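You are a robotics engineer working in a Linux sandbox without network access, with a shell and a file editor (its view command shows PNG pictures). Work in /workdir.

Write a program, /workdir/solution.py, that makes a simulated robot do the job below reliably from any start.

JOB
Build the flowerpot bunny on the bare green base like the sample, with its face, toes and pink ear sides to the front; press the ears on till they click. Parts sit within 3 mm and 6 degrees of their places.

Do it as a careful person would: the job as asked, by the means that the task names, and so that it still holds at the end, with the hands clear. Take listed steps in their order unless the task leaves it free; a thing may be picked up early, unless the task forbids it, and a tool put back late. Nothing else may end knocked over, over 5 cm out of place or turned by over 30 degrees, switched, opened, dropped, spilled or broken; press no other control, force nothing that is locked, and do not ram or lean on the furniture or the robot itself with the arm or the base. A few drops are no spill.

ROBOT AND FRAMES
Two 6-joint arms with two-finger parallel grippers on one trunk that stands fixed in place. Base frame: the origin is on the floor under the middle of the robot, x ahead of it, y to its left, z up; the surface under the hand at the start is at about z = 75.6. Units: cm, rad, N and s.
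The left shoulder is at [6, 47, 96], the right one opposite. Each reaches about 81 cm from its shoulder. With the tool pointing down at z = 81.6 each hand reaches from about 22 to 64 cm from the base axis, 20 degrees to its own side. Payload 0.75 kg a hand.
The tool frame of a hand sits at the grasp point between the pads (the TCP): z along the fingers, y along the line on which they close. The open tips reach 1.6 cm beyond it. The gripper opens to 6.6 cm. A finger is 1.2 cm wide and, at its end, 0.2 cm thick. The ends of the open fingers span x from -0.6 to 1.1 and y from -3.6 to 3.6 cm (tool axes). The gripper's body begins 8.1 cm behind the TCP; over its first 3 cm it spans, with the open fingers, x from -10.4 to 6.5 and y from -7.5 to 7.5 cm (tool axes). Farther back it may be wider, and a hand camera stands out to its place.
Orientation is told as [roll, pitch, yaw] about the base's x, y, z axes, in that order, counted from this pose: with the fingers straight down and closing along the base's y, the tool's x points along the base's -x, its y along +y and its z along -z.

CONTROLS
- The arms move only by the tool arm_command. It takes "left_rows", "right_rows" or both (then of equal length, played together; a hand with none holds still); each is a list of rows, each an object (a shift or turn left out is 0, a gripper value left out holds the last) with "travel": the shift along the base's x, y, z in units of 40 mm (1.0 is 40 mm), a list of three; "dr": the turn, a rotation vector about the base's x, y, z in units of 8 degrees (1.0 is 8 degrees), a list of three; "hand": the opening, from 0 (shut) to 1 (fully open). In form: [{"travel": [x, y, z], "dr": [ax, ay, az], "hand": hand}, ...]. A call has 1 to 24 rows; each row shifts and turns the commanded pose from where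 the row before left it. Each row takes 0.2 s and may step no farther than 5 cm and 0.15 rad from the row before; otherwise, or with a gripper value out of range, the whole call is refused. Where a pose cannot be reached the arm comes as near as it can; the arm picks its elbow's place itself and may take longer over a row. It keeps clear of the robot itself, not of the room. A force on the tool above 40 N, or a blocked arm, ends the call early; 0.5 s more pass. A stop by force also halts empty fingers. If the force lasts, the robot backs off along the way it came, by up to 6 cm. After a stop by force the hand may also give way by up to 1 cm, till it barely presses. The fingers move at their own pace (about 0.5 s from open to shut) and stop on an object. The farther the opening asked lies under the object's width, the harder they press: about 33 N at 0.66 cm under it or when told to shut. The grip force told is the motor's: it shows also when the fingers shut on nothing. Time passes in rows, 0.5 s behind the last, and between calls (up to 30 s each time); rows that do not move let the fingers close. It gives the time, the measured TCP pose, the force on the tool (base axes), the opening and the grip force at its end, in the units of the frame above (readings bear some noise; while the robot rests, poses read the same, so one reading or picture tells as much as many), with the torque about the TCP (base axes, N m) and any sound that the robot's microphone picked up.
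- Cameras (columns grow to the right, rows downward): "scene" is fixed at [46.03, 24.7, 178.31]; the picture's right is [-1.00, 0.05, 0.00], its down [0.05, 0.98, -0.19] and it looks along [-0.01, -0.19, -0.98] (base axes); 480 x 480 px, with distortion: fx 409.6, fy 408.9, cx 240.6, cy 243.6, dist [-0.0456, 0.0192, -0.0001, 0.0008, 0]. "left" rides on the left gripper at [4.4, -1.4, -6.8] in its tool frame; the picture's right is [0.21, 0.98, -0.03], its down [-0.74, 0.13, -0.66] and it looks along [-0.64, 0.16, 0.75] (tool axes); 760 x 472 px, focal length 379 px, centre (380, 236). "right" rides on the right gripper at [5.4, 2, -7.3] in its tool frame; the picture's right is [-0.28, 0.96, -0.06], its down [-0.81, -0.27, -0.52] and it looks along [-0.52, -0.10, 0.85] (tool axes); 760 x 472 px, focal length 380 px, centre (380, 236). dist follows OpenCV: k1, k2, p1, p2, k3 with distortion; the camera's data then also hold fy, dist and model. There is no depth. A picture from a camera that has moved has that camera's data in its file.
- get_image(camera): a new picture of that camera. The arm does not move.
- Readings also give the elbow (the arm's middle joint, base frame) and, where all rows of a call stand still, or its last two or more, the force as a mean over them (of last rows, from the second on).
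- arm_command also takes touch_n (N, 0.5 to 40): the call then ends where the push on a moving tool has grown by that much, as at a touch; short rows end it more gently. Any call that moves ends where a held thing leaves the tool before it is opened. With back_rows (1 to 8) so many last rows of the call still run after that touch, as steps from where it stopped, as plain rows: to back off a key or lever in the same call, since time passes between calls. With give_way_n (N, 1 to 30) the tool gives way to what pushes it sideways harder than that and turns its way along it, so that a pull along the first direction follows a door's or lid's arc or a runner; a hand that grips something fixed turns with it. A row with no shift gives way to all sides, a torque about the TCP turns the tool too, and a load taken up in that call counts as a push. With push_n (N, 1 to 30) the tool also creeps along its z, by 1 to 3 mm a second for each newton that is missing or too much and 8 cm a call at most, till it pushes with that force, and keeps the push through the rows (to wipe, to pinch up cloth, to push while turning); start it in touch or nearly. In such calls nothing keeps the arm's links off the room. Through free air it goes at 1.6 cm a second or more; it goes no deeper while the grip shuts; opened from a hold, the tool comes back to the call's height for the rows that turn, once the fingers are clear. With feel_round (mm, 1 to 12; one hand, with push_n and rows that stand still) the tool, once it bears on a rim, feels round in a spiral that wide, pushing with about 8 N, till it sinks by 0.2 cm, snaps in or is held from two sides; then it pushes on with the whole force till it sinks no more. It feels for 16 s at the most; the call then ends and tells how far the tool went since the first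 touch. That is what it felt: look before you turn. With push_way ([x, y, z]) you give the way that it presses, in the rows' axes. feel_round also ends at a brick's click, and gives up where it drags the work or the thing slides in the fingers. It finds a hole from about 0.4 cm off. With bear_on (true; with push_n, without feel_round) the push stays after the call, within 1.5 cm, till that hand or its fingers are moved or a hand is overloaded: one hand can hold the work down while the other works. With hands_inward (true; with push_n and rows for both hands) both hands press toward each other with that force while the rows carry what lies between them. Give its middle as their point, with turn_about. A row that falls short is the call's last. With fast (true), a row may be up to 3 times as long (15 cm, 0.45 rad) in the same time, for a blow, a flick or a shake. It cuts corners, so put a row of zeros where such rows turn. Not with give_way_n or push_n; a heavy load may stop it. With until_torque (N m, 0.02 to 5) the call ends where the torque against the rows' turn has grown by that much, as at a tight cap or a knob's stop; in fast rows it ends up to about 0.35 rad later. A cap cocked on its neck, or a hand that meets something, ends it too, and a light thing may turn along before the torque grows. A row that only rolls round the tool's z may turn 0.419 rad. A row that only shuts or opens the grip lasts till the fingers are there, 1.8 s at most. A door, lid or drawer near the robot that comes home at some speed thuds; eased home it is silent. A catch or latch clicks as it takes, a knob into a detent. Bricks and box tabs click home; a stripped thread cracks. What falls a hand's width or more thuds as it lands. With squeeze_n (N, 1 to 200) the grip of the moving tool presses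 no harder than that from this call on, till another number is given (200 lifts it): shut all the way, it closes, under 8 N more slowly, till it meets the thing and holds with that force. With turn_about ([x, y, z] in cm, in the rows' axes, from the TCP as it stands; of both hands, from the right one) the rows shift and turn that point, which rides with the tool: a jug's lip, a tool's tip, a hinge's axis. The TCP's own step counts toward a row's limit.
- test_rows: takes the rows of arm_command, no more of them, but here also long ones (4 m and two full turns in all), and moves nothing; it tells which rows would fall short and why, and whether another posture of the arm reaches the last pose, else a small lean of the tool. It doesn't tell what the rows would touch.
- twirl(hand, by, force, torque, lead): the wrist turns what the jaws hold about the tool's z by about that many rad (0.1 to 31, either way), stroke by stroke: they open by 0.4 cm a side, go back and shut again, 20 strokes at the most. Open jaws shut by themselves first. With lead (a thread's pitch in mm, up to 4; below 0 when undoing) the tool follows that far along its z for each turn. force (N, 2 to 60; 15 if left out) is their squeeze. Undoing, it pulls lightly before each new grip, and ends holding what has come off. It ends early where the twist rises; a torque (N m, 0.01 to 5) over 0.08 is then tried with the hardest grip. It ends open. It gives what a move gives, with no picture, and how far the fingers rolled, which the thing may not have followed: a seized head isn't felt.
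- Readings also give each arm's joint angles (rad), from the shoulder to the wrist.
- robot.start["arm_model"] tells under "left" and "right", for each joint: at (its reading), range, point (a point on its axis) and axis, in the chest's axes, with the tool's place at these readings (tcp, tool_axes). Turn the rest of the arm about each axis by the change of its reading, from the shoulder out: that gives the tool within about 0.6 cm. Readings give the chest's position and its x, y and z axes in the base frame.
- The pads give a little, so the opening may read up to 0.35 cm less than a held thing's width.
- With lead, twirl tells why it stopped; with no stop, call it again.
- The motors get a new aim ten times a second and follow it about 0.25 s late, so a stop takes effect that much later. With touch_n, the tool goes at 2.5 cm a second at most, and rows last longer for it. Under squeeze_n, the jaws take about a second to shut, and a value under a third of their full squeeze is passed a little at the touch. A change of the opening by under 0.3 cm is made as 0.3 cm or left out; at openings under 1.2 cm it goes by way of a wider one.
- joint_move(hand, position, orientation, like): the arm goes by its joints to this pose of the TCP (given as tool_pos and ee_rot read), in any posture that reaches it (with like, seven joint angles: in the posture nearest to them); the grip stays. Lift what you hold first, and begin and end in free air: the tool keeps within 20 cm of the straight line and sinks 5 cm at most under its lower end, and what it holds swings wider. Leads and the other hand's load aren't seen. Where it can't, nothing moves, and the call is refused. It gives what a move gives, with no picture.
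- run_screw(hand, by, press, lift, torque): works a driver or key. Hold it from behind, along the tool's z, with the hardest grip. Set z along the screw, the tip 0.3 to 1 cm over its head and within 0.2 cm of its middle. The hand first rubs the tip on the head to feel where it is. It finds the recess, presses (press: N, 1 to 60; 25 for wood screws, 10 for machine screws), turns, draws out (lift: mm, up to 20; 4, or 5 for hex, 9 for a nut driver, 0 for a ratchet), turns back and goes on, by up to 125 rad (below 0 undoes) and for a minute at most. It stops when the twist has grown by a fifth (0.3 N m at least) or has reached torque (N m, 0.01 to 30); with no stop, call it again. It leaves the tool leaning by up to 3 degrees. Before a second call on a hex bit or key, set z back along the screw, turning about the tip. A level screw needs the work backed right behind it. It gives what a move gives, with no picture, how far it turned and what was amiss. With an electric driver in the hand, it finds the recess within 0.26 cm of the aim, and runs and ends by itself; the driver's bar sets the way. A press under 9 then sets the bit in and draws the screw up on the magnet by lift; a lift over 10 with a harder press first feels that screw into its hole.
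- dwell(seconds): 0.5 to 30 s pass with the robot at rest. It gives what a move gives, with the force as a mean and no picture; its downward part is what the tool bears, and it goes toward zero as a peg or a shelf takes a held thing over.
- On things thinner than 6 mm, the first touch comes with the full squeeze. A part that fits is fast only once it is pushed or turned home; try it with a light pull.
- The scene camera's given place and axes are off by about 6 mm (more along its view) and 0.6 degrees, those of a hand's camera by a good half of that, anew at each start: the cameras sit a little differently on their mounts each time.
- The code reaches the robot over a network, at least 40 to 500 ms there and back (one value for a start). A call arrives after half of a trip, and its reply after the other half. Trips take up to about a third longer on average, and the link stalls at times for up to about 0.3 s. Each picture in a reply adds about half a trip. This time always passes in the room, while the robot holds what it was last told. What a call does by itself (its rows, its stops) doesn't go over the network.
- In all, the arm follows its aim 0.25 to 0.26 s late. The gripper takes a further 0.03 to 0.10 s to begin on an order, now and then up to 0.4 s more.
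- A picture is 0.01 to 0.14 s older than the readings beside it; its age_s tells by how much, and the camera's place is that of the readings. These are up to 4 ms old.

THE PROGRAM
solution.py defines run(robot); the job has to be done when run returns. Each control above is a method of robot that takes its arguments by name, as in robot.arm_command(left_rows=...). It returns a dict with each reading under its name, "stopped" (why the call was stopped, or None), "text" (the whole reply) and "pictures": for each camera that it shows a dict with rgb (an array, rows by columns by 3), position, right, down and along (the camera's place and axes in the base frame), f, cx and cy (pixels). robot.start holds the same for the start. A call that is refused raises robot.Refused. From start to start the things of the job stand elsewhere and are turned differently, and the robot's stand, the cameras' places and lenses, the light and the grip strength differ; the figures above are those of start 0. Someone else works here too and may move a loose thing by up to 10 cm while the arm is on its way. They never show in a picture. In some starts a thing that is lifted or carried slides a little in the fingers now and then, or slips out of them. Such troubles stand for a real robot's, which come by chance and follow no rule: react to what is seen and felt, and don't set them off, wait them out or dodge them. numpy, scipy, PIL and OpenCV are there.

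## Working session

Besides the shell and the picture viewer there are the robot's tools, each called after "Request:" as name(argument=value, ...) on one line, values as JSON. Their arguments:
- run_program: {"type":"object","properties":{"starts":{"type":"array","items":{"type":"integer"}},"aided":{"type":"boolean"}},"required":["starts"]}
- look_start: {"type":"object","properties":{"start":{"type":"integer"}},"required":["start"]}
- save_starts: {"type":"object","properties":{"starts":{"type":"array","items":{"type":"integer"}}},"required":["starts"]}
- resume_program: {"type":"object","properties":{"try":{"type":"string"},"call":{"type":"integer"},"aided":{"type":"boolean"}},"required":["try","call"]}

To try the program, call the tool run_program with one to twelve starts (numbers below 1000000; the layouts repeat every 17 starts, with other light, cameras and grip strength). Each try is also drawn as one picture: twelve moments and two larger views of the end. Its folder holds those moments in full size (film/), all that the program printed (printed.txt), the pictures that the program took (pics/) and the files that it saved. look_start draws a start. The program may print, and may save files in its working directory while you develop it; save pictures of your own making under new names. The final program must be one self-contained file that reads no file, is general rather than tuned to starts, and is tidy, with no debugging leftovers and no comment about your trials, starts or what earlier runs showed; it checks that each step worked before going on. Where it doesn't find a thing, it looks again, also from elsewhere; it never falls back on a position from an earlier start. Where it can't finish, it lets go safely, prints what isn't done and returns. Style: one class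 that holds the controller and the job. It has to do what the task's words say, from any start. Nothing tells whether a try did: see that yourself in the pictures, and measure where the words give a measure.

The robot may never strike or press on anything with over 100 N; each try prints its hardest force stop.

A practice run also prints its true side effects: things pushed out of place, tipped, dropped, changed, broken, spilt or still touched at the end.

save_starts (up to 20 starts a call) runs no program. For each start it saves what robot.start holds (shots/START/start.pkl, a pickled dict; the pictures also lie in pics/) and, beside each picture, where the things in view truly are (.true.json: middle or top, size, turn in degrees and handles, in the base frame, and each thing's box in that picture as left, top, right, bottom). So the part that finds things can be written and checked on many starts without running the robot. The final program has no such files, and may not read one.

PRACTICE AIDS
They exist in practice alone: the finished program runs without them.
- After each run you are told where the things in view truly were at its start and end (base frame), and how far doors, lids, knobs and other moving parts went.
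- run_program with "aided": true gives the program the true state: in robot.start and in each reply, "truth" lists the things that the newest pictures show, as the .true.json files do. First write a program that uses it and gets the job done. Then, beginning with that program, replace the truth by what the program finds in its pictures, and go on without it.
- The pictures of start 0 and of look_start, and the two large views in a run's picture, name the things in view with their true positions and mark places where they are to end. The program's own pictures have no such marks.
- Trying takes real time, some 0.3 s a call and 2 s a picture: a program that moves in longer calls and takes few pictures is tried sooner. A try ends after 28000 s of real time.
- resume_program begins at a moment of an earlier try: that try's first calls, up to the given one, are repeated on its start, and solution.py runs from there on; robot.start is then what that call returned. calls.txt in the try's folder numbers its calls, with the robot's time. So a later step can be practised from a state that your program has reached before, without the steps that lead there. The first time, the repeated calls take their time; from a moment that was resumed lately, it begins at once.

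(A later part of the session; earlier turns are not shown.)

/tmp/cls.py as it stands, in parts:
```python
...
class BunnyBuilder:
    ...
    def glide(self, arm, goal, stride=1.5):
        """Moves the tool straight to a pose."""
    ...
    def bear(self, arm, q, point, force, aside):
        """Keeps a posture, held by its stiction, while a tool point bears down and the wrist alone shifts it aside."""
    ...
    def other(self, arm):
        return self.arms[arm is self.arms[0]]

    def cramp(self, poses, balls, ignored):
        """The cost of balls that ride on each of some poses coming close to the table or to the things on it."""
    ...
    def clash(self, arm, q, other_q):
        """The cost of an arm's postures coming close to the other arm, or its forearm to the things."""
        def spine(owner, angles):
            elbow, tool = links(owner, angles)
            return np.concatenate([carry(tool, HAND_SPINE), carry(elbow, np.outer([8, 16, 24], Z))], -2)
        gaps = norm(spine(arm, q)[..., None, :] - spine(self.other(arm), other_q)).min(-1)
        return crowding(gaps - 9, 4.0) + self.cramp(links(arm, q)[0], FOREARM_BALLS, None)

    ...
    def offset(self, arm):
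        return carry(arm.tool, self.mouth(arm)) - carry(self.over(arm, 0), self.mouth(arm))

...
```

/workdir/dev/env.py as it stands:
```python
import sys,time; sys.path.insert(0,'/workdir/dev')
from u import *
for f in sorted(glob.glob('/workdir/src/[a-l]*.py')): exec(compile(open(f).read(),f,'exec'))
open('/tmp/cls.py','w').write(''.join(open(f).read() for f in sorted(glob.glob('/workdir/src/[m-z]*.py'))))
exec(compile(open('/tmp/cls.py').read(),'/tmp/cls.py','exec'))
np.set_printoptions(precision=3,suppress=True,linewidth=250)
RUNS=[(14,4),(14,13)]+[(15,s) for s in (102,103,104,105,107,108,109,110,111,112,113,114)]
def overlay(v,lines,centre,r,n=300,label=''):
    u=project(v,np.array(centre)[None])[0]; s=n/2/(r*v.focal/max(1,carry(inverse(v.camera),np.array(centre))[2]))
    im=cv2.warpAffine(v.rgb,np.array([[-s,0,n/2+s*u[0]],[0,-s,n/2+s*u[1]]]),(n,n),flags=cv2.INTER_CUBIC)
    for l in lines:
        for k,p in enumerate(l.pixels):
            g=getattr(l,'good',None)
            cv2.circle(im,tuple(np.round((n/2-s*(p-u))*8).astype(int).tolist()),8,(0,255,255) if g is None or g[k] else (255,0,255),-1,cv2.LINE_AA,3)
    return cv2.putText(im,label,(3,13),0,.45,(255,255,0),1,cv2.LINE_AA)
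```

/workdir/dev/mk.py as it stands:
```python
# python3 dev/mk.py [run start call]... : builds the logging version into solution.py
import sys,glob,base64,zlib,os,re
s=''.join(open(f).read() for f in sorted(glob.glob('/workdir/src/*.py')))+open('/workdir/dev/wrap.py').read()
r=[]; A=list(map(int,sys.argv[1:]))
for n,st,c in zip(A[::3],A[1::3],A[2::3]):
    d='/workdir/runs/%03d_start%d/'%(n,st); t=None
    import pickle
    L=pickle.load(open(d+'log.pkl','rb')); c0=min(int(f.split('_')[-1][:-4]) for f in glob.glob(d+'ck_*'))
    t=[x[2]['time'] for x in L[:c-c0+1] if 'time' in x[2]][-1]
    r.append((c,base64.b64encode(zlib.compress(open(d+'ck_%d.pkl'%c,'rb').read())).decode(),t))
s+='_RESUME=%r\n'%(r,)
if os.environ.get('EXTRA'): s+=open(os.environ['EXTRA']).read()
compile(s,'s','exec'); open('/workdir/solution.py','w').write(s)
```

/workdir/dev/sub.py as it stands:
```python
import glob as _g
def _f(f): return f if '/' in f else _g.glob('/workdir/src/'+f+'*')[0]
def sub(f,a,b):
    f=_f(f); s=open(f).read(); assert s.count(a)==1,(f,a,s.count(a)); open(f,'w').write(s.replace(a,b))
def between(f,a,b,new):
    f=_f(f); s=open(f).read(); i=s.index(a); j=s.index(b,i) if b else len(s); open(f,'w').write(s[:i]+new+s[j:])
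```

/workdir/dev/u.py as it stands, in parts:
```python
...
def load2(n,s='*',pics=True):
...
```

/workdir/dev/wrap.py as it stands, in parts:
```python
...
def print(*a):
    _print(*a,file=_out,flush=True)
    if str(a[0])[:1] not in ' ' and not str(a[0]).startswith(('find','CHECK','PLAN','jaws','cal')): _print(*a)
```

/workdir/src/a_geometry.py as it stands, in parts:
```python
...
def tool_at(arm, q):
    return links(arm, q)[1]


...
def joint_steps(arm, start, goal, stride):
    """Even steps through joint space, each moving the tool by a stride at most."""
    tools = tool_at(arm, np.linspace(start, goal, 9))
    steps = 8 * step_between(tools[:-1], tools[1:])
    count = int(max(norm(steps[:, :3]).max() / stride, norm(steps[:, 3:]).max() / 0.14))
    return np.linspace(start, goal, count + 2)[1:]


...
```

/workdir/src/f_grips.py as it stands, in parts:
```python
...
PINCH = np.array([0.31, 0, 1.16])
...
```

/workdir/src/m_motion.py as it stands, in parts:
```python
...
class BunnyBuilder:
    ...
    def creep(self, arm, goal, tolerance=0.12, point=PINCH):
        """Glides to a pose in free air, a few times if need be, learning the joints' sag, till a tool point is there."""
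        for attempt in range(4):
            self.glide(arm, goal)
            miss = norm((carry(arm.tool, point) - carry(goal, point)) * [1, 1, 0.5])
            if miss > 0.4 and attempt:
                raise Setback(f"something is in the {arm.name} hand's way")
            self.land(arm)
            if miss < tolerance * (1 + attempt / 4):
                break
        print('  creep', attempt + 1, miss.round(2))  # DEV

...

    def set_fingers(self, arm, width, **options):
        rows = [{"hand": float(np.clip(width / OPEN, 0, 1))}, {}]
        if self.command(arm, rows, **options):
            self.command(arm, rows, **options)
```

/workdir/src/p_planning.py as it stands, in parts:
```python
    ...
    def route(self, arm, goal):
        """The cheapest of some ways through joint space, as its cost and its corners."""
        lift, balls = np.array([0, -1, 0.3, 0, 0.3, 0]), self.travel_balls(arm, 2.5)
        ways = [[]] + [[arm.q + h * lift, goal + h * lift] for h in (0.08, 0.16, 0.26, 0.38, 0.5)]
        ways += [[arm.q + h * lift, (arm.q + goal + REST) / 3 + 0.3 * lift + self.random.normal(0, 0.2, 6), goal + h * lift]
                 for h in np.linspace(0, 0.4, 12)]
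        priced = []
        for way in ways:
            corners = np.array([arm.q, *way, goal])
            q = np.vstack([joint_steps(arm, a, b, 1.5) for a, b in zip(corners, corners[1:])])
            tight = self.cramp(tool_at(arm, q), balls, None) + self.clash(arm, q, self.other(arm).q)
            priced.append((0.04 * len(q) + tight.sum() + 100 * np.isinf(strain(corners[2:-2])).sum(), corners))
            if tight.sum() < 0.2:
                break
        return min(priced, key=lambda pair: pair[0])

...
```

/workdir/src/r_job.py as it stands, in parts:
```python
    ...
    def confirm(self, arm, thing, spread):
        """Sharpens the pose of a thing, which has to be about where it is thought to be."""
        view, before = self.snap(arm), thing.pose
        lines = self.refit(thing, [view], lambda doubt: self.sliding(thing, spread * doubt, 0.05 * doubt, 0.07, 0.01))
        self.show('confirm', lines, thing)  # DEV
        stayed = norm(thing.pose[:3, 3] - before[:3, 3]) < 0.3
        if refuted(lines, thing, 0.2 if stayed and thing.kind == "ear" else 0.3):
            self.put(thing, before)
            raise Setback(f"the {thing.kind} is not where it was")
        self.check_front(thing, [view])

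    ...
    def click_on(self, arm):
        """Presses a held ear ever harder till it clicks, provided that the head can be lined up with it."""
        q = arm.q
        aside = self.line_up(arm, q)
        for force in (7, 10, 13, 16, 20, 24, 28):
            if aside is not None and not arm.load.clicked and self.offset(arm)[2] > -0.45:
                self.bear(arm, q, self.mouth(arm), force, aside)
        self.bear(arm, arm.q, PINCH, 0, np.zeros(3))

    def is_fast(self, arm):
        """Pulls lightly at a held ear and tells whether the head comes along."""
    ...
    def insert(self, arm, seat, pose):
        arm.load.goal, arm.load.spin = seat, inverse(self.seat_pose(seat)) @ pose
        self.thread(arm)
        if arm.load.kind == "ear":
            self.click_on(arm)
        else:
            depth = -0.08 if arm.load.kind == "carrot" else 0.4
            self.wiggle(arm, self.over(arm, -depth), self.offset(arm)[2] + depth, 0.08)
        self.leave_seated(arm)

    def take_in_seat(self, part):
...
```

```bash
cd /workdir && cat > /tmp/l.py <<'EOF'
exec(open('/workdir/dev/env.py').read()); exec(open('/workdir/dev/replay.py').read())
for s,a,z,side in ((140,356,362,'right'),(141,596,603,'left')):
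    L=load2(26,s,False)
    for j in range(a,z):
        n,kw,r=L[j]
        if n!='arm_command': continue
        R=kw[side+'_rows'] if side+'_rows' in kw else []
        print(s,j,len(R),(4*np.sum([x.get('travel',[0,0,0]) for x in R],0)).round(2),(8*np.sum([x.get('dr',[0,0,0]) for x in R],0)).round(2),r.get('stopped'),[r.get(side+b) for b in ('_contact_force','_tool_pos','_grip_width','_joint angles')])
L=load2(26,135,False)
for j in range(len(L)-22,len(L)):
    n,kw,r=L[j]
    if n=='arm_command': print(j,{k:len(v) for k,v in kw.items()},[r.get(side+b) for side in ('left','right') for b in ('_tool_pos','_joint angles')])
EOF
python3 /tmp/l.py; sed -n 432,441p runs/026_start135/out.txt; python3 dev/see.py "[(26,137,[151]),(26,140,[359]),(26,141,[599])]"
```

```text
140 356 2 [0 0 0] [0 0 0] None [[-7.3, -10.8, 1.1], [49.25, 4.98, 84.26], 5.96, [0.953, 0.927, 0.0, 0.963, -0.431, 0.667, 0.677]]
140 357 3 [ 0.37 -0.69 -2.55] [-0.48  0.74 -0.72] None [[-3.0, -4.6, 1.7], [49.44, 4.79, 81.99], 5.96, [0.948, 0.965, 0.0, 0.963, -0.435, 0.639, 0.682]]
140 358 1 [0.23 0.33 2.34] [ 1.65 -1.17 -0.02] None [[5.5, 9.1, -2.9], [49.57, 4.87, 82.62], 5.96, [0.948, 0.956, 0.0, 0.963, -0.438, 0.637, 0.688]]
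140 360 4 [-0.2  -0.29 -5.67] [-1.62  1.05  0.05] None [[-3.3, -3.0, 1.5], [49.39, 4.81, 78.78], 5.96, [0.948, 1.018, 0.0, 0.972, -0.473, 0.579, 0.733]]
140 361 1 [0.54 0.73 2.94] [ 2.27 -1.71 -0.01] None [[-1.8, -1.3, -2.9], [49.85, 5.22, 79.76], 5.96, [0.948, 1.019, 0.0, 0.944, -0.478, 0.588, 0.737]]
141 597 1 [-0.    0.11 -1.17] [0.09 0.14 0.45] None [[0.7, -0.9, 2.7], [54.49, -4.66, 88.18], 4.63, [0.906, 0.935, 0.0, 0.908, -0.63, 0.559, 0.92]]
141 600 1 [ 0.24 -0.15  0.4 ] [-0.48 -0.55  0.23] None [[-7.8, 10.6, 1.1], [54.56, -4.53, 87.8], 4.63, [0.904, 0.941, 0.0, 0.906, -0.63, 0.562, 0.92]]
141 601 1 [-0.33 -0.62  2.45] [-1.66 -1.32 -0.61] None [[9.6, -11.3, -2.9], [54.75, -4.78, 88.53], 4.63, [0.904, 0.937, 0.0, 0.897, -0.635, 0.555, 0.925]]
141 602 3 [ 0.1  -0.02  2.62] [-0.44 -0.51 -0.29] None [[1.1, 0.2, -5.2], [54.74, -4.8, 90.56], 4.63, [0.904, 0.913, 0.0, 0.876, -0.592, 0.592, 0.869]]
438 {'left_rows': 4} [[47.03, 12.58, 90.78], [0.929, 0.579, 0.0, 1.388, -0.75, 1.115, 1.635], [51.9, 3.76, 97.32], [0.597, 0.902, 0.0, 0.887, 1.339, 0.983, 2.018]]
439 {'left_rows': 2} [[47.05, 12.46, 90.83], [0.929, 0.579, 0.0, 1.382, -0.745, 1.115, 1.63], [51.9, 3.76, 97.32], [0.597, 0.902, 0.0, 0.887, 1.339, 0.983, 2.018]]
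442 {'left_rows': 24} [[38.47, 12.02, 89.66], [1.107, 0.574, 0.0, 1.47, -0.764, 1.335, -0.208], [51.9, 3.76, 97.32], [0.597, 0.902, 0.0, 0.887, 1.339, 0.983, 2.018]]
443 {'left_rows': 3} [[38.66, 11.4, 85.33], [1.108, 0.681, 0.0, 1.438, -0.764, 1.302, -0.206], [51.9, 3.76, 97.32], [0.597, 0.902, 0.0, 0.887, 1.339, 0.983, 2.018]]
445 {'right_rows': 20} [[38.66, 11.4, 85.32], [1.108, 0.681, 0.0, 1.438, -0.764, 1.302, -0.206], [37.7, -4.76, 97.84], [0.656, 0.351, 0.0, 1.649, 1.084, 0.932, 0.003]]
449 {'left_rows': 2} [[38.66, 11.4, 85.32], [1.108, 0.681, 0.0, 1.438, -0.764, 1.302, -0.206], [37.7, -4.76, 97.84], [0.656, 0.351, 0.0, 1.649, 1.084, 0.932, 0.002]]
450 {'left_rows': 4} [[38.62, 11.41, 89.29], [1.108, 0.616, 0.0, 1.408, -0.745, 1.372, -0.276], [37.7, -4.76, 97.84], [0.656, 0.351, 0.0, 1.649, 1.084, 0.932, 0.002]]
451 {'left_rows': 2} [[38.62, 11.41, 89.29], [1.108, 0.616, 0.0, 1.408, -0.745, 1.372, -0.276], [37.7, -4.76, 97.84], [0.656, 0.351, 0.0, 1.649, 1.084, 0.932, 0.002]]
452 {'left_rows': 2} [[38.62, 11.41, 89.29], [1.108, 0.616, 0.0, 1.408, -0.745, 1.372, -0.276], [37.7, -4.76, 97.84], [0.656, 0.351, 0.0, 1.649, 1.084, 0.932, 0.002]]
453 {'left_rows': 4} [[38.6, 11.46, 93.28], [1.107, 0.559, 0.0, 1.363, -0.735, 1.447, -0.346], [37.7, -4.76, 97.84], [0.656, 0.351, 0.0, 1.649, 1.084, 0.932, 0.002]]
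454 {'left_rows': 2} [[38.6, 11.46, 93.28], [1.107, 0.559, 0.0, 1.363, -0.735, 1.447, -0.346], [37.7, -4.76, 97.84], [0.656, 0.351, 0.0, 1.649, 1.084, 0.932, 0.002]]
455 {'left_rows': 2} [[38.6, 11.45, 93.28], [1.107, 0.559, 0.0, 1.363, -0.735, 1.447, -0.346], [37.71, -4.76, 97.84], [0.656, 0.351, 0.0, 1.649, 1.084, 0.932, 0.002]]
456 {'left_rows': 4} [[38.56, 11.44, 97.29], [1.107, 0.515, 0.0, 1.297, -0.724, 1.527, -0.424], [37.71, -4.76, 97.84], [0.656, 0.351, 0.0, 1.649, 1.084, 0.932, 0.002]]
457 {'left_rows': 2} [[38.54, 11.43, 97.31], [1.107, 0.515, 0.0, 1.297, -0.723, 1.527, -0.426], [37.71, -4.76, 97.84], [0.656, 0.351, 0.0, 1.649, 1.084, 0.932, 0.002]]
458 {'left_rows': 22} [[44.45, 39.18, 109.75], [0.19, -0.099, 0.0, 1.595, 0.021, 1.321, 0.003], [37.71, -4.76, 97.84], [0.656, 0.351, 0.0, 1.649, 1.084, 0.932, 0.002]]
459 {'right_rows': 19} [[44.46, 39.18, 109.75], [0.19, -0.099, 0.0, 1.595, 0.021, 1.321, 0.003], [45.04, -38.69, 110.03], [0.215, -0.096, 0.0, 1.588, -0.012, 1.295, 0.054]]
  viewpoint 1.08 dist 15 dip 59 front 0.84
  travel left cost 6.7 4 [ 1.12  0.68  1.44 -0.78  1.28 -0.2 ]
  444 confirm base support [0.51] all 0.46 moved [-0.04 -0.02  0.02] [0.1 0.1 0.4]
  front 0 0
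  viewpoint 2.74 dist 32 dip 52 front 0.46
  travel right cost 0.9 4 [ 0.64  0.35  1.66  1.1   0.94 -0.04]
  446 confirm base support [0.51] all 0.53 moved [ 0.06  0.02 -0.05] [ 0.2 -0.1 -0.4]
  front 0 0
  448 seated paw support [0.7, 0.58] all 0.52 moved [ 0.01 -0.02  0.03] [-0.1  0.2  1.9]
  sits paw 0.72 [ 0.01  0.   -0.    0.    0.  ] twist 0.7
```

View /workdir/v/a.png

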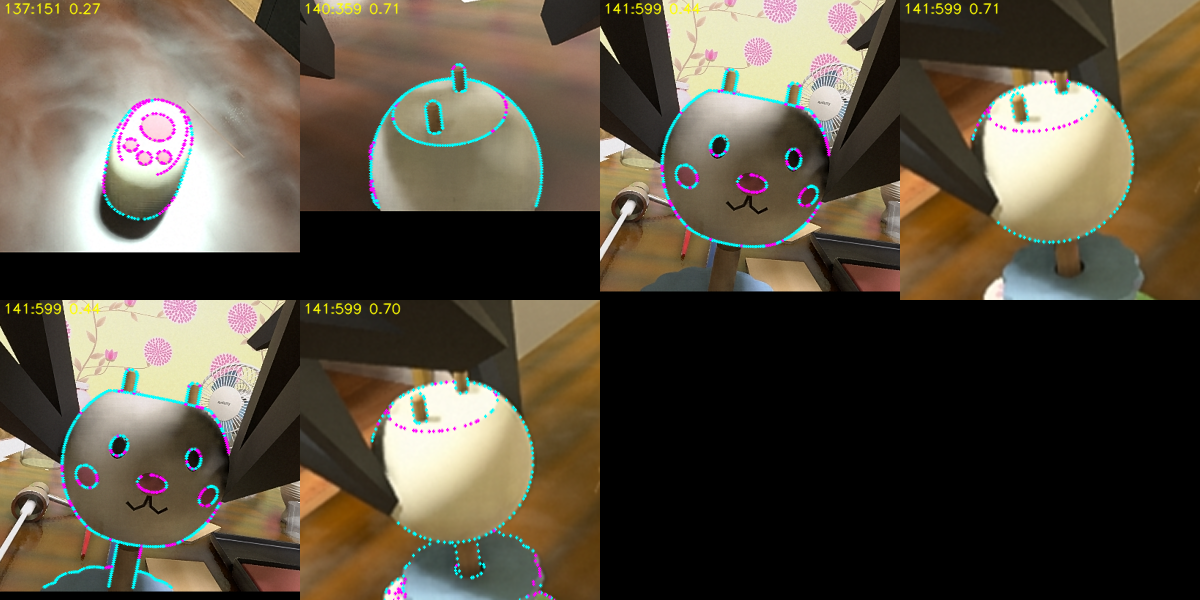

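```bash
cd /workdir && cat > /tmp/e3.py <<'EOF'
exec(open('/workdir/dev/sub.py').read())
sub('m_','''        for attempt in range(4):
            self.glide(arm, goal)''','''        for attempt in range(5):
            self.glide(arm, goal)''')
sub('m_','if miss > 0.4 and attempt:','if miss > 0.4 and attempt > 1:')
sub('r_','0.2 if stayed and thing.kind == "ear" else 0.3','0.2 if stayed else 0.3')
sub('p_','''            q = np.vstack([joint_steps(arm, a, b, 1.5) for a, b in zip(corners, corners[1:])])
            tight = self.cramp(tool_at(arm, q), balls, None) + self.clash(arm, q, self.other(arm).q)
''','''            q = np.vstack([arm.q] + [joint_steps(arm, a, b, 1.5) for a, b in zip(corners, corners[1:])])
            tight = self.cramp(tool_at(arm, q), balls, None) + self.clash(arm, q, self.other(arm).q)
            escaping = np.logical_and.accumulate(np.diff(tight) < 0)
            tight = np.where(escaping, np.minimum(tight[1:], 2), tight[1:])
''')
sub('r_','''        self.bear(arm, arm.q, PINCH, 0, np.zeros(3))

''','''        self.relax(arm)

''')
sub('m_','''    def set_fingers(''','''    def relax(self, arm):
        self.bear(arm, arm.q, PINCH, 0, np.zeros(3))

    def set_fingers(''')
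sub('r_','''self.offset(arm)[2] + depth, 0.08)
''','''self.offset(arm)[2] + depth, 0.08)
            self.relax(arm)
''')
EOF
python3 /tmp/e3.py; python3 dev/mk.py; cp -r src dev/src_027; cat dev/score.py; (nohup sh -c 'while true; do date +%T; free -m | sed -n 2p; ps -eo rss,cmd --sort=-rss | head -14 | cut -c1-60 | awk "{printf \"%d \", \$1/1024}"; echo; sleep 20; done' > /tmp/mon.txt 2>&1 &)
```

```text
# final truth of aided runs relative to the base
exec(open('dev/env.py').read())
for d in sorted(glob.glob('runs/%03d_start*'%int(sys.argv[1]))):
    if not os.path.exists(d+"/log.pkl"): continue
    s=int(d.split('start')[1]); L=load2(int(sys.argv[1]),s,False); o=[]
    for n,k,r in L[::-1]:
        T=[t for t in r.get('truth') or [] if t['name'] in NAMES]; B=[t for t in T if NAMES[t['name']]=='base']
        if B and n=='get_image': break
    F=inverse(shift([*B[0]['centre'][:2],B[0]['foot_top_z'][0]])@about(Z,np.radians(B[0]['yaw']))); sc=(B[0]['foot_top_z'][1]-B[0]['foot_top_z'][0])/9.234
    for kind,at in SEATS:
        c=[(carry(F,[*t['centre'][:2],t['foot_top_z'][0]])-np.array(at)*sc,t) for t in T if NAMES[t['name']]==kind]
        if not c: o.append(kind+'?'); continue
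        e,t=min(c,key=lambda a:norm(a[0])); o.append('%s %.2f/%d'%(kind[:3],norm(e),t.get('tilt',0))+('' if kind in ROUND_KINDS else '/y%d'%((t['yaw']-B[0]['yaw']+180)%360-180)))
    print(s,*o)
```

Request:
run_program(starts=[132,138,145,146,147,148,149,150,152,153,154,158], aided=true)

```text
start 132: the program ran to its end; ended at 792 s after 459 calls; force stops 0; side effects: none; picture: runs/027_start132/film.png
truly, at the start (base frame, cm): green plaster base middle [54.8, 4.8, 81.7], turned -62.0 degrees; wooden bunny paw middle [44.3, 9.6, 77.5], turned 38.0 degrees; wooden bunny paw middle [48.4, 32.3, 77.5], turned -126.0 degrees; flowered clay pot middle [51.5, 24.4, 79.4], turned -104.0 degrees; blue pleated ruff middle [48.1, -22.3, 77.2], turned -47.0 degrees; wooden bunny head middle [44.8, 20.9, 79.2], turned -10.0 degrees; wooden carrot ornament middle [57.3, -10.2, 77.5], turned -163.0 degrees; wooden bunny ear middle [47.4, -4.6, 81.4], turned 93.0 degrees; wooden bunny ear middle [48.7, -10.3, 81.4], turned 6.0 degrees; drying peg holder middle [49.5, -8.2, 77.9], turned -74.0 degrees; sample flowerpot bunny middle [62.8, -23.2, 86.8], turned -85.0 degrees
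truly, at the end (base frame, cm): green plaster base middle [54.9, 4.7, 81.7], turned -62.0 degrees; wooden bunny paw middle [52.4, 1.6, 79.1], turned -63.0 degrees; wooden bunny paw middle [50.9, 4.4, 79.1], turned -62.0 degrees; flowered clay pot middle [56.0, 5.3, 81.0], turned -152.0 degrees; blue pleated ruff middle [56.0, 5.3, 84.1], turned -28.0 degrees; wooden bunny head middle [56.0, 5.3, 87.0], turned -61.0 degrees; wooden carrot ornament middle [56.3, 0.4, 80.5], turned 91.0 degrees; wooden bunny ear middle [56.5, 4.4, 91.6], turned -61.0 degrees; wooden bunny ear middle [55.4, 6.3, 91.6], turned -64.0 degrees; sample flowerpot bunny middle [62.8, -23.2, 86.8], turned -85.0 degrees; drying peg holder middle [49.5, -8.2, 77.9], turned -74.0 degrees
truly, parts that move: soap pump plunger slides from 0 (shut) to 12 (open) mm: -0 at the start, -0 to -0 on the way, -0 at the end; ink pad lid turns from 0 (shut) to 180 (open) degrees: 180 at the start, 180 to 180 on the way, 180 at the end; top drawer unit drawer slides from 0 (shut) to 455 (open) mm: 0 at the start, 0 to 0 on the way, 0 at the end
The bunny is built.
wall 1269 cpu 122

start 138: the program ran to its end; ended at 709 s after 457 calls; force stops 0; side effects: none; picture: runs/027_start138/film.png
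truly, at the start (base frame, cm): green plaster base middle [47.4, 1.7, 81.1], turned -108.0 degrees; wooden bunny paw middle [45.3, 14.2, 77.2], turned -131.0 degrees; wooden bunny paw middle [33.2, -6.7, 77.2], turned 171.0 degrees; flowered clay pot middle [44.9, 22.4, 79.0], turned 62.0 degrees; blue pleated ruff middle [37.8, 10.3, 76.9], turned -15.0 degrees; wooden bunny head middle [54.9, 17.2, 78.8], turned 139.0 degrees; wooden carrot ornament middle [47.4, -9.8, 77.1], turned 172.0 degrees; wooden bunny ear middle [41.9, -8.7, 80.8], turned -3.0 degrees; wooden bunny ear middle [38.8, -14.4, 80.8], turned 91.0 degrees; drying peg holder middle [39.4, -13.1, 77.6], turned -113.0 degrees; sample flowerpot bunny middle [42.4, -28.6, 86.0], turned -103.0 degrees; ink pad middle [54.1, -13.1, 77.3], turned -103.0 degrees; rubber stamp middle [53.2, -27.5, 77.8], turned -92.0 degrees; ink pad lid middle [61.3, -14.7, 76.7], turned to 180.0 degrees (shut 0.0, open 180.0); wooden gift tag middle [61.2, -1.3, 76.6], turned -45.0 degrees; wooden plaque middle [63.4, -31.5, 76.8], turned -140.0 degrees
truly, at the end (base frame, cm): green plaster base middle [48.0, 1.6, 81.1], turned -112.0 degrees; wooden bunny paw middle [45.3, 4.3, 78.7], turned -112.0 degrees; wooden bunny paw middle [44.2, 1.4, 78.7], turned -112.0 degrees; flowered clay pot middle [49.0, 1.1, 80.5], turned 73.0 degrees; blue pleated ruff middle [49.0, 1.1, 83.5], turned 74.0 degrees; wooden bunny head middle [49.0, 1.1, 86.2], turned -112.0 degrees; wooden carrot ornament middle [45.7, -2.1, 80.0], turned 54.0 degrees; wooden bunny ear middle [49.4, 2.1, 90.6], turned -111.0 degrees; wooden bunny ear middle [48.7, 0.2, 90.6], turned -114.0 degrees; sample flowerpot bunny middle [42.4, -28.6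, 86.0], turned -103.0 degrees; rubber stamp middle [53.2, -27.5, 77.8], turned -92.0 degrees; wooden plaque middle [63.4, -31.5, 76.8], turned -140.0 degrees; soap pump plunger middle [79.6, -30.6, 94.5], slid to -0.0 (shut 0.0, open 1.2); soap pump middle [80.4, -30.9, 85.3], turned -113.0 degrees; drying peg holder middle [39.3, -13.0, 77.6], turned -112.0 degrees; ink pad middle [54.1, -13.1, 77.3], turned -103.0 degrees
truly, parts that move: ink pad lid turns from 0 (shut) to 180 (open) degrees: 180 at the start, 180 to 180 on the way, 180 at the end; soap pump plunger slides from 0 (shut) to 12 (open) mm: -0 at the start, -0 to -0 on the way, -0 at the end
The bunny is built.
wall 1322 cpu 122

start 145: the program did not end by itself; ended at 82 s after 56 calls; force stops 0; side effects: none; picture: runs/027_start145/film.png
truly, at the start (base frame, cm): green plaster base middle [48.0, -4.0, 80.6], turned -89.0 degrees; wooden bunny paw middle [42.1, 21.5, 76.8], turned 105.0 degrees; wooden bunny paw middle [35.6, 14.0, 76.8], turned 114.0 degrees; flowered clay pot middle [55.9, 13.6, 78.5], turned 95.0 degrees; blue pleated ruff middle [48.8, 5.9, 76.5], turned 179.0 degrees; wooden bunny head middle [36.2, 5.1, 78.3], turned 71.0 degrees; wooden carrot ornament middle [36.4, -12.7, 76.7], turned 122.0 degrees; wooden bunny ear middle [47.2, -15.5, 80.3], turned -71.0 degrees; wooden bunny ear middle [46.4, -19.8, 80.3], turned -36.0 degrees; drying peg holder middle [45.7, -20.1, 77.2], turned -95.0 degrees; sample flowerpot bunny middle [53.7, -36.0, 85.3], turned -90.0 degrees; rubber stamp middle [63.1, -31.3, 77.3], turned -89.0 degrees; ink pad middle [64.9, -17.9, 76.9], turned -82.0 degrees; wooden gift tag middle [62.9, -8.9, 76.2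], turned 10.0 degrees
truly, at the end (base frame, cm): green plaster base middle [48.0, -4.0, 80.6], turned -89.0 degrees; wooden bunny paw middle [42.1, 21.5, 76.8], turned 105.0 degrees; wooden bunny paw middle [35.6, 14.0, 76.8], turned 114.0 degrees; flowered clay pot middle [55.9, 13.6, 78.5], turned 95.0 degrees; blue pleated ruff middle [48.8, 5.9, 76.5], turned 179.0 degrees; wooden bunny head middle [36.2, 5.1, 78.3], turned 71.0 degrees; wooden carrot ornament middle [36.4, -12.7, 76.7], turned 122.0 degrees; wooden bunny ear middle [47.2, -15.5, 80.3], turned -71.0 degrees; wooden bunny ear middle [46.4, -19.8, 80.3], turned -36.0 degrees; sample flowerpot bunny middle [53.7, -36.0, 85.3], turned -90.0 degrees; drying peg holder middle [45.7, -20.1, 77.2], turned -95.0 degrees; rubber stamp middle [63.1, -31.3, 77.3], turned -89.0 degrees; wooden plaque middle [72.7, -35.7, 76.5], turned -82.0 degrees; ink pad middle [64.9, -17.9, 76.9], turned -82.0 degrees
truly, parts that move: soap pump plunger slides from 0 (shut) to 12 (open) mm: -0 at the start, -0 to -0 on the way, -0 at the end; ink pad lid turns from 0 (shut) to 180 (open) degrees: 180 at the start, 180 to 180 on the way, 180 at the end

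start 146: the program ran to its end; ended at 1170 s after 610 calls; force stops 0; side effects: none; picture: runs/027_start146/film.png
truly, at the start (base frame, cm): green plaster base middle [44.1, -14.0, 81.0], turned -174.0 degrees; wooden bunny paw middle [28.8, 9.5, 76.9], turned -143.0 degrees; wooden bunny paw middle [42.2, 22.5, 76.9], turned 39.0 degrees; flowered clay pot middle [43.9, 13.2, 78.8], turned 16.0 degrees; blue pleated ruff middle [33.9, 11.9, 76.7], turned 27.0 degrees; wooden bunny head middle [40.0, 0.1, 78.6], turned -129.0 degrees; wooden carrot ornament middle [33.4, -0.5, 76.9], turned -29.0 degrees; wooden bunny ear middle [33.1, -9.7, 80.7], turned -175.0 degrees; wooden bunny ear middle [35.2, -16.1, 80.7], turned -114.0 degrees; drying peg holder middle [34.2, -15.3, 77.3], turned -86.0 degrees; sample flowerpot bunny middle [43.4, -38.3, 86.0], turned -91.0 degrees; soap pump middle [60.5, 0.8, 77.7], turned 89.0 degrees; wooden gift tag middle [55.4, -13.3, 76.4], turned 2.0 degrees; ink pad middle [54.8, -23.8, 77.0], turned -93.0 degrees
truly, at the end (base frame, cm): green plaster base middle [44.3, -14.2, 81.0], turned -178.0 degrees; wooden bunny paw middle [42.5, -10.7, 78.5], turned -178.0 degrees; wooden bunny paw middle [45.7, -10.6, 78.5], turned -178.0 degrees; flowered clay pot middle [44.3, -15.4, 80.4], turned 47.0 degrees; blue pleated ruff middle [44.4, -15.4, 83.4], turned 44.0 degrees; wooden bunny head middle [44.3, -15.4, 86.2], turned -179.0 degrees; wooden carrot ornament middle [39.9, -13.6, 79.9], turned 3.0 degrees; wooden bunny ear middle [43.3, -15.4, 90.7], turned -177.0 degrees; wooden bunny ear middle [45.3, -15.4, 90.7], turned -180.0 degrees; sample flowerpot bunny middle [43.4, -38.3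, 86.0], turned -91.0 degrees; rubber stamp middle [53.3, -34.2, 77.6], turned -89.0 degrees; soap pump plunger middle [75.3, -37.2, 94.3], slid to -0.0 (shut 0.0, open 1.2); wooden plaque middle [61.4, -41.2, 76.6], turned -90.0 degrees; soap pump middle [76.1, -37.4, 85.1], turned -108.0 degrees; ink pad middle [54.8, -23.8, 77.0], turned -93.0 degrees; measuring cup middle [69.3, -35.2, 78.4], turned -93.0 degrees
truly, parts that move: soap pump plunger slides from 0 (shut) to 12 (open) mm: -0 at the start, -0 to -0 on the way, -0 at the end; ink pad lid turns from 0 (shut) to 180 (open) degrees: 180 at the start, 180 to 180 on the way, 180 at the end
Setback: the paw is not where it was
FOUND paw 0.59 [34.1 19.5 76.9] [ 0. -0.  1.]
Setback: the carrot does not sit in its place
The bunny is built.
wall 1996 cpu 147

start 147: the program ran to its end; ended at 1324 s after 694 calls; force stops 0; side effects: none; picture: runs/027_start147/film.png
truly, at the start (base frame, cm): green plaster base middle [50.4, 2.0, 79.9], turned -87.0 degrees; wooden bunny paw middle [38.3, 3.4, 75.8], turned -25.0 degrees; wooden bunny paw middle [55.8, 19.7, 75.8], turned -173.0 degrees; flowered clay pot middle [56.3, 13.3, 77.6], turned -63.0 degrees; blue pleated ruff middle [45.8, 36.5, 75.5], turned 178.0 degrees; wooden bunny head middle [41.9, 20.5, 77.4], turned 87.0 degrees; wooden carrot ornament middle [57.3, -16.7, 75.8], turned -13.0 degrees; wooden bunny ear middle [46.2, -11.5, 79.6], turned -64.0 degrees; wooden bunny ear middle [45.3, -14.6, 79.6], turned -157.0 degrees; drying peg holder middle [44.5, -15.8, 76.2], turned -96.0 degrees; sample flowerpot bunny middle [53.8, -29.4, 84.9], turned -82.0 degrees; wooden gift tag middle [66.0, -2.6, 75.2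], turned 9.0 degrees; rubber stamp middle [63.7, -24.2, 76.4], turned -67.0 degrees; ink pad middle [70.1, -11.9, 75.9], turned -129.0 degrees
truly, at the end (base frame, cm): green plaster base middle [51.1, 2.3, 79.9], turned -93.0 degrees; wooden bunny paw middle [47.7, 4.1, 77.4], turned -93.0 degrees; wooden bunny paw middle [47.5, 0.9, 77.4], turned -94.0 degrees; flowered clay pot middle [52.4, 2.2, 79.2], turned -5.0 degrees; blue pleated ruff middle [52.3, 2.2, 82.3], turned -151.0 degrees; wooden bunny head middle [52.3, 2.2, 85.1], turned -92.0 degrees; wooden carrot ornament middle [50.1, -2.1, 78.7], turned 103.0 degrees; wooden bunny ear middle [52.3, 3.3, 89.6], turned -92.0 degrees; wooden bunny ear middle [52.3, 1.2, 89.6], turned -93.0 degrees; sample flowerpot bunny middle [53.8, -29.4, 84.9], turned -82.0 degrees; rubber stamp middle [63.7, -24.2, 76.4], turned -67.0 degrees; drying peg holder middle [44.5, -15.8, 76.2], turned -96.0 degrees
truly, parts that move: soap pump plunger slides from 0 (shut) to 12 (open) mm: -0 at the start, -0 to -0 on the way, -0 at the end; ink pad lid turns from 0 (shut) to 180 (open) degrees: 180 at the start, 180 to 180 on the way, 180 at the end
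Setback: the pot is not where it was
FOUND pot 0.44 [49.6 11.6 77.7] [-0.01  0.    1.  ]
Setback: the left arm was held up: stopped in row 5 (left hand): the held thing left the tool; the commanded pose is now the measured one
FOUND pot 0.43 [49.  11.6 77.6] [-0.01  0.    1.  ]
Setback: the ruff is not where it was
The bunny is built.
wall 2090 cpu 177

start 148: the program ran to its end; ended at 911 s after 533 calls; force stops 0; side effects: none; picture: runs/027_start148/film.png
truly, at the start (base frame, cm): green plaster base middle [51.0, 12.2, 81.2], turned 89.0 degrees; wooden bunny paw middle [49.9, 31.8, 77.3], turned -90.0 degrees; wooden bunny paw middle [57.0, -5.2, 77.3], turned -3.0 degrees; flowered clay pot middle [38.2, 38.7, 79.1], turned 26.0 degrees; blue pleated ruff middle [43.4, 20.1, 77.0], turned -138.0 degrees; wooden bunny head middle [53.0, 23.6, 78.9], turned 24.0 degrees; wooden carrot ornament middle [45.1, -20.5, 77.2], turned 15.0 degrees; wooden bunny ear middle [42.5, -6.1, 80.9], turned -97.0 degrees; wooden bunny ear middle [45.8, -8.0, 80.9], turned 122.0 degrees; drying peg holder middle [45.5, -9.5, 77.7], turned -48.0 degrees; sample flowerpot bunny middle [56.0, -22.0, 86.1], turned -81.0 degrees; rubber stamp middle [67.6, -15.8, 77.9], turned -79.0 degrees; wooden gift tag middle [65.6, 5.3, 76.7], turned -173.0 degrees; ink pad middle [70.4, -4.3, 77.4], turned -112.0 degrees
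truly, at the end (base frame, cm): green plaster base middle [51.1, 11.9, 81.2], turned 84.0 degrees; wooden bunny paw middle [54.7, 13.1, 78.8], turned 84.0 degrees; wooden bunny paw middle [54.3, 10.0, 78.8], turned 84.0 degrees; flowered clay pot middle [50.0, 12.0, 80.6], turned -66.0 degrees; blue pleated ruff middle [49.9, 12.0, 83.5], turned -180.0 degrees; wooden bunny head middle [49.9, 12.0, 86.2], turned 85.0 degrees; wooden carrot ornament middle [52.3, 16.0, 80.1], turned -6.0 degrees; wooden bunny ear middle [50.0, 13.0, 90.6], turned 82.0 degrees; wooden bunny ear middle [49.8, 11.0, 90.6], turned 85.0 degrees; sample flowerpot bunny middle [56.0, -22.0, 86.1], turned -81.0 degrees; drying peg holder middle [45.4, -9.4, 77.7], turned -48.0 degrees
truly, parts that move: soap pump plunger slides from 0 (shut) to 12 (open) mm: -0 at the start, -0 to -0 on the way, -0 at the end; ink pad lid turns from 0 (shut) to 180 (open) degrees: 180 at the start, 180 to 180 on the way, 180 at the end
The bunny is built.
wall 1861 cpu 139

start 149: the program ran to its end; ended at 1160 s after 644 calls; force stops 0; side effects: none; picture: runs/027_start149/film.png
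truly, at the start (base frame, cm): green plaster base middle [54.8, 4.8, 81.7], turned -62.0 degrees; wooden bunny paw middle [44.3, 9.6, 77.5], turned 38.0 degrees; wooden bunny paw middle [48.4, 32.3, 77.5], turned -126.0 degrees; flowered clay pot middle [51.5, 24.4, 79.4], turned -104.0 degrees; blue pleated ruff middle [48.1, -22.3, 77.2], turned -47.0 degrees; wooden bunny head middle [44.8, 20.9, 79.2], turned -10.0 degrees; wooden carrot ornament middle [57.3, -10.2, 77.5], turned -163.0 degrees; wooden bunny ear middle [47.4, -4.6, 81.4], turned 93.0 degrees; wooden bunny ear middle [48.7, -10.3, 81.4], turned 6.0 degrees; drying peg holder middle [49.5, -8.2, 77.9], turned -74.0 degrees; sample flowerpot bunny middle [62.8, -23.2, 86.8], turned -85.0 degrees
truly, at the end (base frame, cm): green plaster base middle [55.0, 4.6, 81.7], turned -61.0 degrees; wooden bunny paw middle [52.5, 1.5, 79.1], turned -62.0 degrees; wooden bunny paw middle [51.0, 4.3, 79.1], turned -61.0 degrees; flowered clay pot middle [56.1, 5.2, 81.0], turned 178.0 degrees; blue pleated ruff middle [56.1, 5.2, 84.1], turned -68.0 degrees; wooden bunny head middle [56.0, 5.2, 87.0], turned -60.0 degrees; wooden carrot ornament middle [56.4, 0.3, 80.5], turned 91.0 degrees; wooden bunny ear middle [56.6, 4.3, 91.6], turned -60.0 degrees; wooden bunny ear middle [55.5, 6.2, 91.6], turned -60.0 degrees; sample flowerpot bunny middle [62.8, -23.2, 86.8], turned -85.0 degrees; drying peg holder middle [49.5, -8.2, 77.9], turned -74.0 degrees
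truly, parts that move: soap pump plunger slides from 0 (shut) to 12 (open) mm: -0 at the start, -0 to -0 on the way, -0 at the end; ink pad lid turns from 0 (shut) to 180 (open) degrees: 180 at the start, 180 to 180 on the way, 180 at the end
Setback: the carrot does not sit in its place
Setback: the left arm was held up: stopped in row 5 (left hand): the held thing left the tool; the commanded pose is now the measured one
FOUND pot 0.49 [51.3 24.  78.5] [0.02 0.01 1.  ]
The bunny is built.
wall 1851 cpu 141

start 150: the program ran to its end; ended at 1147 s after 687 calls; force stops 0; side effects: none; picture: runs/027_start150/film.png
truly, at the start (base frame, cm): 
truly, at the end (base frame, cm): 
truly, parts that move: soap pump plunger slides from 0 (shut) to 12 (open) mm: -0 at the start, -0 to -0 on the way, -0 at the end; ink pad lid turns from 0 (shut) to 180 (open) degrees: 180 at the start, 180 to 180 on the way, 180 at the end
Setback: the left arm was held up: stopped in row 9 (left hand): the held thing left the tool; the commanded pose is now the measured one
FOUND head 0.7 [54.6 25.1 77.3] [ 0.96  0.11 -0.25]
Setback: no grip gets the head to its seat
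Setback: no grip gets the head to its seat
Setback: no grip gets the head to its seat
Setback: no grip gets the head to its seat
Setback: no grip gets the head to its seat
Setback: no grip gets the head to its seat
Setback: no grip gets the head to its seat
Not done: the head is not in its seat; the ear is not in its seat; the ear is not in its seat
wall 1547 cpu 170

start 152: the program ran to its end; ended at 856 s after 431 calls; force stops 0; side effects: none; picture: runs/027_start152/film.png
truly, at the start (base frame, cm): green plaster base middle [46.2, 12.0, 81.3], turned -86.0 degrees; wooden bunny paw middle [32.2, 8.9, 77.4], turned -126.0 degrees; wooden bunny paw middle [32.1, 4.2, 77.4], turned -118.0 degrees; flowered clay pot middle [36.9, 37.3, 79.2], turned -13.0 degrees; blue pleated ruff middle [44.0, -8.7, 77.1], turned 85.0 degrees; wooden bunny head middle [46.0, 24.3, 79.0], turned 180.0 degrees; wooden carrot ornament middle [46.2, 1.0, 77.4], turned 49.0 degrees; wooden bunny ear middle [35.9, -0.5, 81.0], turned -88.0 degrees; wooden bunny ear middle [35.8, -4.3, 81.0], turned 54.0 degrees; sample flowerpot bunny middle [39.7, -21.1, 86.1], turned -96.0 degrees; drying peg holder middle [34.5, -4.0, 77.8], turned -109.0 degrees; rubber stamp middle [52.0, -14.1, 79.1], turned -61.0 degrees; wooden gift tag middle [55.9, 4.2, 76.9], turned -15.0 degrees; ink pad middle [60.8, -6.7, 77.6], turned -132.0 degrees; wooden plaque middle [62.2, -23.8, 77.1], turned -112.0 degrees; ink pad lid middle [66.5, -11.9, 77.0], turned to 180.0 degrees (shut 0.0, open 180.0)
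truly, at the end (base frame, cm): green plaster base middle [46.6, 12.2, 81.3], turned -87.0 degrees; wooden bunny paw middle [43.3, 10.5, 78.9], turned -87.0 degrees; wooden bunny paw middle [43.1, 13.5, 78.9], turned -87.0 degrees; flowered clay pot middle [47.7, 12.2, 80.7], turned 110.0 degrees; blue pleated ruff middle [47.8, 12.2, 83.6], turned -40.0 degrees; wooden bunny head middle [47.8, 12.2, 86.3], turned -88.0 degrees; wooden carrot ornament middle [46.0, 7.9, 80.2], turned 62.0 degrees; wooden bunny ear middle [47.8, 11.2, 90.6], turned -88.0 degrees; wooden bunny ear middle [47.7, 13.2, 90.6], turned -86.0 degrees; sample flowerpot bunny middle [39.7, -21.1, 86.1], turned -96.0 degrees; soap pump plunger middle [77.7, -21.9, 94.8], slid to -0.0 (shut 0.0, open 1.2); wooden plaque middle [62.2, -23.8, 77.1], turned -112.0 degrees; rubber stamp middle [52.0, -14.1, 79.1], turned -61.0 degrees; soap pump middle [78.5, -22.2, 85.6], turned -111.0 degrees
truly, parts that move: ink pad lid turns from 0 (shut) to 180 (open) degrees: 180 at the start, 180 to 180 on the way, 180 at the end; soap pump plunger slides from 0 (shut) to 12 (open) mm: -0 at the start, -0 to -0 on the way, -0 at the end; top drawer unit drawer slides from 0 (shut) to 455 (open) mm: 0 at the start, 0 to 0 on the way, 0 at the end
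The bunny is built.
wall 1461 cpu 138

start 153: the program ran to its end; ended at 1170 s after 594 calls; force stops 0; side effects: none; picture: runs/027_start153/film.png
truly, at the start (base frame, cm): green plaster base middle [48.6, 1.1, 80.1], turned -101.0 degrees; wooden bunny paw middle [42.0, 29.0, 76.3], turned 95.0 degrees; wooden bunny paw middle [31.8, -24.7, 76.3], turned -180.0 degrees; flowered clay pot middle [36.8, -0.1, 78.0], turned -89.0 degrees; blue pleated ruff middle [54.7, 17.4, 76.0], turned 77.0 degrees; wooden bunny head middle [43.1, 19.7, 77.8], turned -172.0 degrees; wooden carrot ornament middle [47.2, -11.0, 76.2], turned 110.0 degrees; wooden bunny ear middle [39.2, -6.8, 79.8], turned -100.0 degrees; wooden bunny ear middle [37.0, -10.1, 79.8], turned 121.0 degrees; drying peg holder middle [38.1, -10.7, 76.6], turned -92.0 degrees; sample flowerpot bunny middle [44.6, -31.5, 84.9], turned -89.0 degrees
truly, at the end (base frame, cm): green plaster base middle [49.3, 1.1, 80.1], turned -108.0 degrees; wooden bunny paw middle [45.7, 0.7, 77.8], turned -108.0 degrees; wooden bunny paw middle [46.6, 3.5, 77.8], turned -108.0 degrees; flowered clay pot middle [50.4, 0.7, 79.5], turned -67.0 degrees; blue pleated ruff middle [50.4, 0.7, 82.4], turned 140.0 degrees; wooden bunny head middle [50.4, 0.8, 85.1], turned -107.0 degrees; wooden carrot ornament middle [47.3, -2.6, 79.1], turned 117.0 degrees; wooden bunny ear middle [50.7, 1.7, 89.4], turned -107.0 degrees; wooden bunny ear middle [50.1, -0.2, 89.4], turned -108.0 degrees; sample flowerpot bunny middle [44.6, -31.5, 84.9], turned -89.0 degrees; rubber stamp middle [54.5, -27.9, 76.9], turned -90.0 degrees; soap pump plunger middle [78.7, -32.5, 93.6], slid to -0.0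 (shut 0.0, open 1.2); wooden plaque middle [65.8, -34.6, 75.9], turned -79.0 degrees; soap pump middle [79.6, -32.8, 84.5], turned -112.0 degrees; ink pad middle [61.9, -17.4, 76.4], turned -120.0 degrees; measuring cup middle [73.0, -30.1, 77.8], turned -97.0 degrees
truly, parts that move: soap pump plunger slides from 0 (shut) to 12 (open) mm: -0 at the start, -0 to -0 on the way, -0 at the end; ink pad lid turns from 0 (shut) to 180 (open) degrees: 180 at the start, 180 to 180 on the way, 180 at the end
Setback: the ruff is not where it was
FOUND ruff 0.56 [48.6 16.4 76.1] [-0. -0.  1.]
The bunny is built.
wall 1971 cpu 156

start 154: the program ran to its end; ended at 802 s after 460 calls; force stops 0; side effects: none; picture: runs/027_start154/film.png
truly, at the start (base frame, cm): green plaster base middle [54.4, 1.7, 79.9], turned -99.0 degrees; wooden bunny paw middle [45.8, 11.7, 75.9], turned -82.0 degrees; wooden bunny paw middle [50.7, 20.5, 75.9], turned 127.0 degrees; flowered clay pot middle [63.2, 12.1, 77.7], turned -63.0 degrees; blue pleated ruff middle [59.2, 27.8, 75.6], turned -30.0 degrees; wooden bunny head middle [40.8, -1.6, 77.5], turned -141.0 degrees; wooden carrot ornament middle [58.9, -11.7, 75.8], turned 86.0 degrees; wooden bunny ear middle [50.0, -9.1, 79.6], turned 29.0 degrees; wooden bunny ear middle [48.7, -13.7, 79.6], turned -169.0 degrees; drying peg holder middle [49.6, -14.2, 76.3], turned -105.0 degrees; sample flowerpot bunny middle [52.7, -32.1, 84.8], turned -91.0 degrees
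truly, at the end (base frame, cm): green plaster base middle [55.0, 1.5, 79.9], turned -100.0 degrees; wooden bunny paw middle [51.3, 0.6, 77.4], turned -100.0 degrees; wooden bunny paw middle [51.8, 3.7, 77.4], turned -100.0 degrees; flowered clay pot middle [56.2, 1.3, 79.2], turned -75.0 degrees; blue pleated ruff middle [56.2, 1.3, 82.2], turned -79.0 degrees; wooden bunny head middle [56.2, 1.3, 85.0], turned -100.0 degrees; wooden carrot ornament middle [53.5, -2.5, 78.7], turned 57.0 degrees; wooden bunny ear middle [56.3, 2.4, 89.4], turned -99.0 degrees; wooden bunny ear middle [56.0, 0.3, 89.4], turned -101.0 degrees; sample flowerpot bunny middle [52.7, -32.1, 84.8], turned -91.0 degrees; rubber stamp middle [63.9, -29.0, 77.5], turned -89.0 degrees; drying peg holder middle [49.6, -14.2, 76.3], turned -105.0 degrees
truly, parts that move: soap pump plunger slides from 0 (shut) to 12 (open) mm: -0 at the start, -0 to -0 on the way, -0 at the end; ink pad lid turns from 0 (shut) to 180 (open) degrees: 180 at the start, 180 to 180 on the way, 180 at the end
The bunny is built.
wall 1437 cpu 126

start 158: the program ran to its end; ended at 876 s after 481 calls; force stops 0; side effects: none; picture: runs/027_start158/film.png
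truly, at the start (base frame, cm): green plaster base middle [54.1, -4.7, 79.8], turned -100.0 degrees; wooden bunny paw middle [37.8, -22.0, 75.9], turned -48.0 degrees; wooden bunny paw middle [57.4, -20.6, 75.9], turned -113.0 degrees; flowered clay pot middle [62.8, 9.1, 77.7], turned -5.0 degrees; blue pleated ruff middle [49.1, 7.3, 75.7], turned 52.0 degrees; wooden bunny head middle [60.8, 15.8, 77.5], turned -66.0 degrees; wooden carrot ornament middle [39.4, -7.4, 75.9], turned -103.0 degrees; wooden bunny ear middle [42.6, -14.6, 79.5], turned -30.0 degrees; wooden bunny ear middle [43.8, -21.6, 79.5], turned 52.0 degrees; drying peg holder middle [43.8, -19.9, 76.3], turned -87.0 degrees; sample flowerpot bunny middle [53.0, -37.0, 84.5], turned -110.0 degrees
truly, at the end (base frame, cm): green plaster base middle [54.9, -4.6, 79.8], turned -104.0 degrees; wooden bunny paw middle [52.0, -2.4, 77.4], turned -104.0 degrees; wooden bunny paw middle [51.3, -5.2, 77.4], turned -104.0 degrees; flowered clay pot middle [56.0, -4.8, 79.2], turned -38.0 degrees; blue pleated ruff middle [56.1, -4.8, 82.0], turned 16.0 degrees; wooden bunny head middle [56.0, -4.9, 84.7], turned -103.0 degrees; wooden carrot ornament middle [53.2, -8.4, 78.7], turned 167.0 degrees; wooden bunny ear middle [55.8, -5.8, 89.0], turned -101.0 degrees; wooden bunny ear middle [56.2, -3.9, 89.0], turned -103.0 degrees; sample flowerpot bunny middle [53.0, -37.0, 84.5], turned -110.0 degrees; rubber stamp middle [63.3, -33.5, 76.6], turned -95.0 degrees; drying peg holder middle [43.8, -19.9, 76.3], turned -87.0 degrees; wooden plaque middle [70.6, -41.3, 75.6], turned -96.0 degrees; ink pad middle [65.7, -23.3, 76.1], turned -99.0 degrees; soap pump plunger middle [84.8, -38.9, 93.3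], slid to -0.0 (shut 0.0, open 1.2)
truly, parts that move: ink pad lid turns from 0 (shut) to 180 (open) degrees: 180 at the start, 180 to 180 on the way, 180 at the end; soap pump plunger slides from 0 (shut) to 12 (open) mm: -0 at the start, -0 to -0 on the way, -0 at the end
The bunny is built.
wall 1733 cpu 127
```

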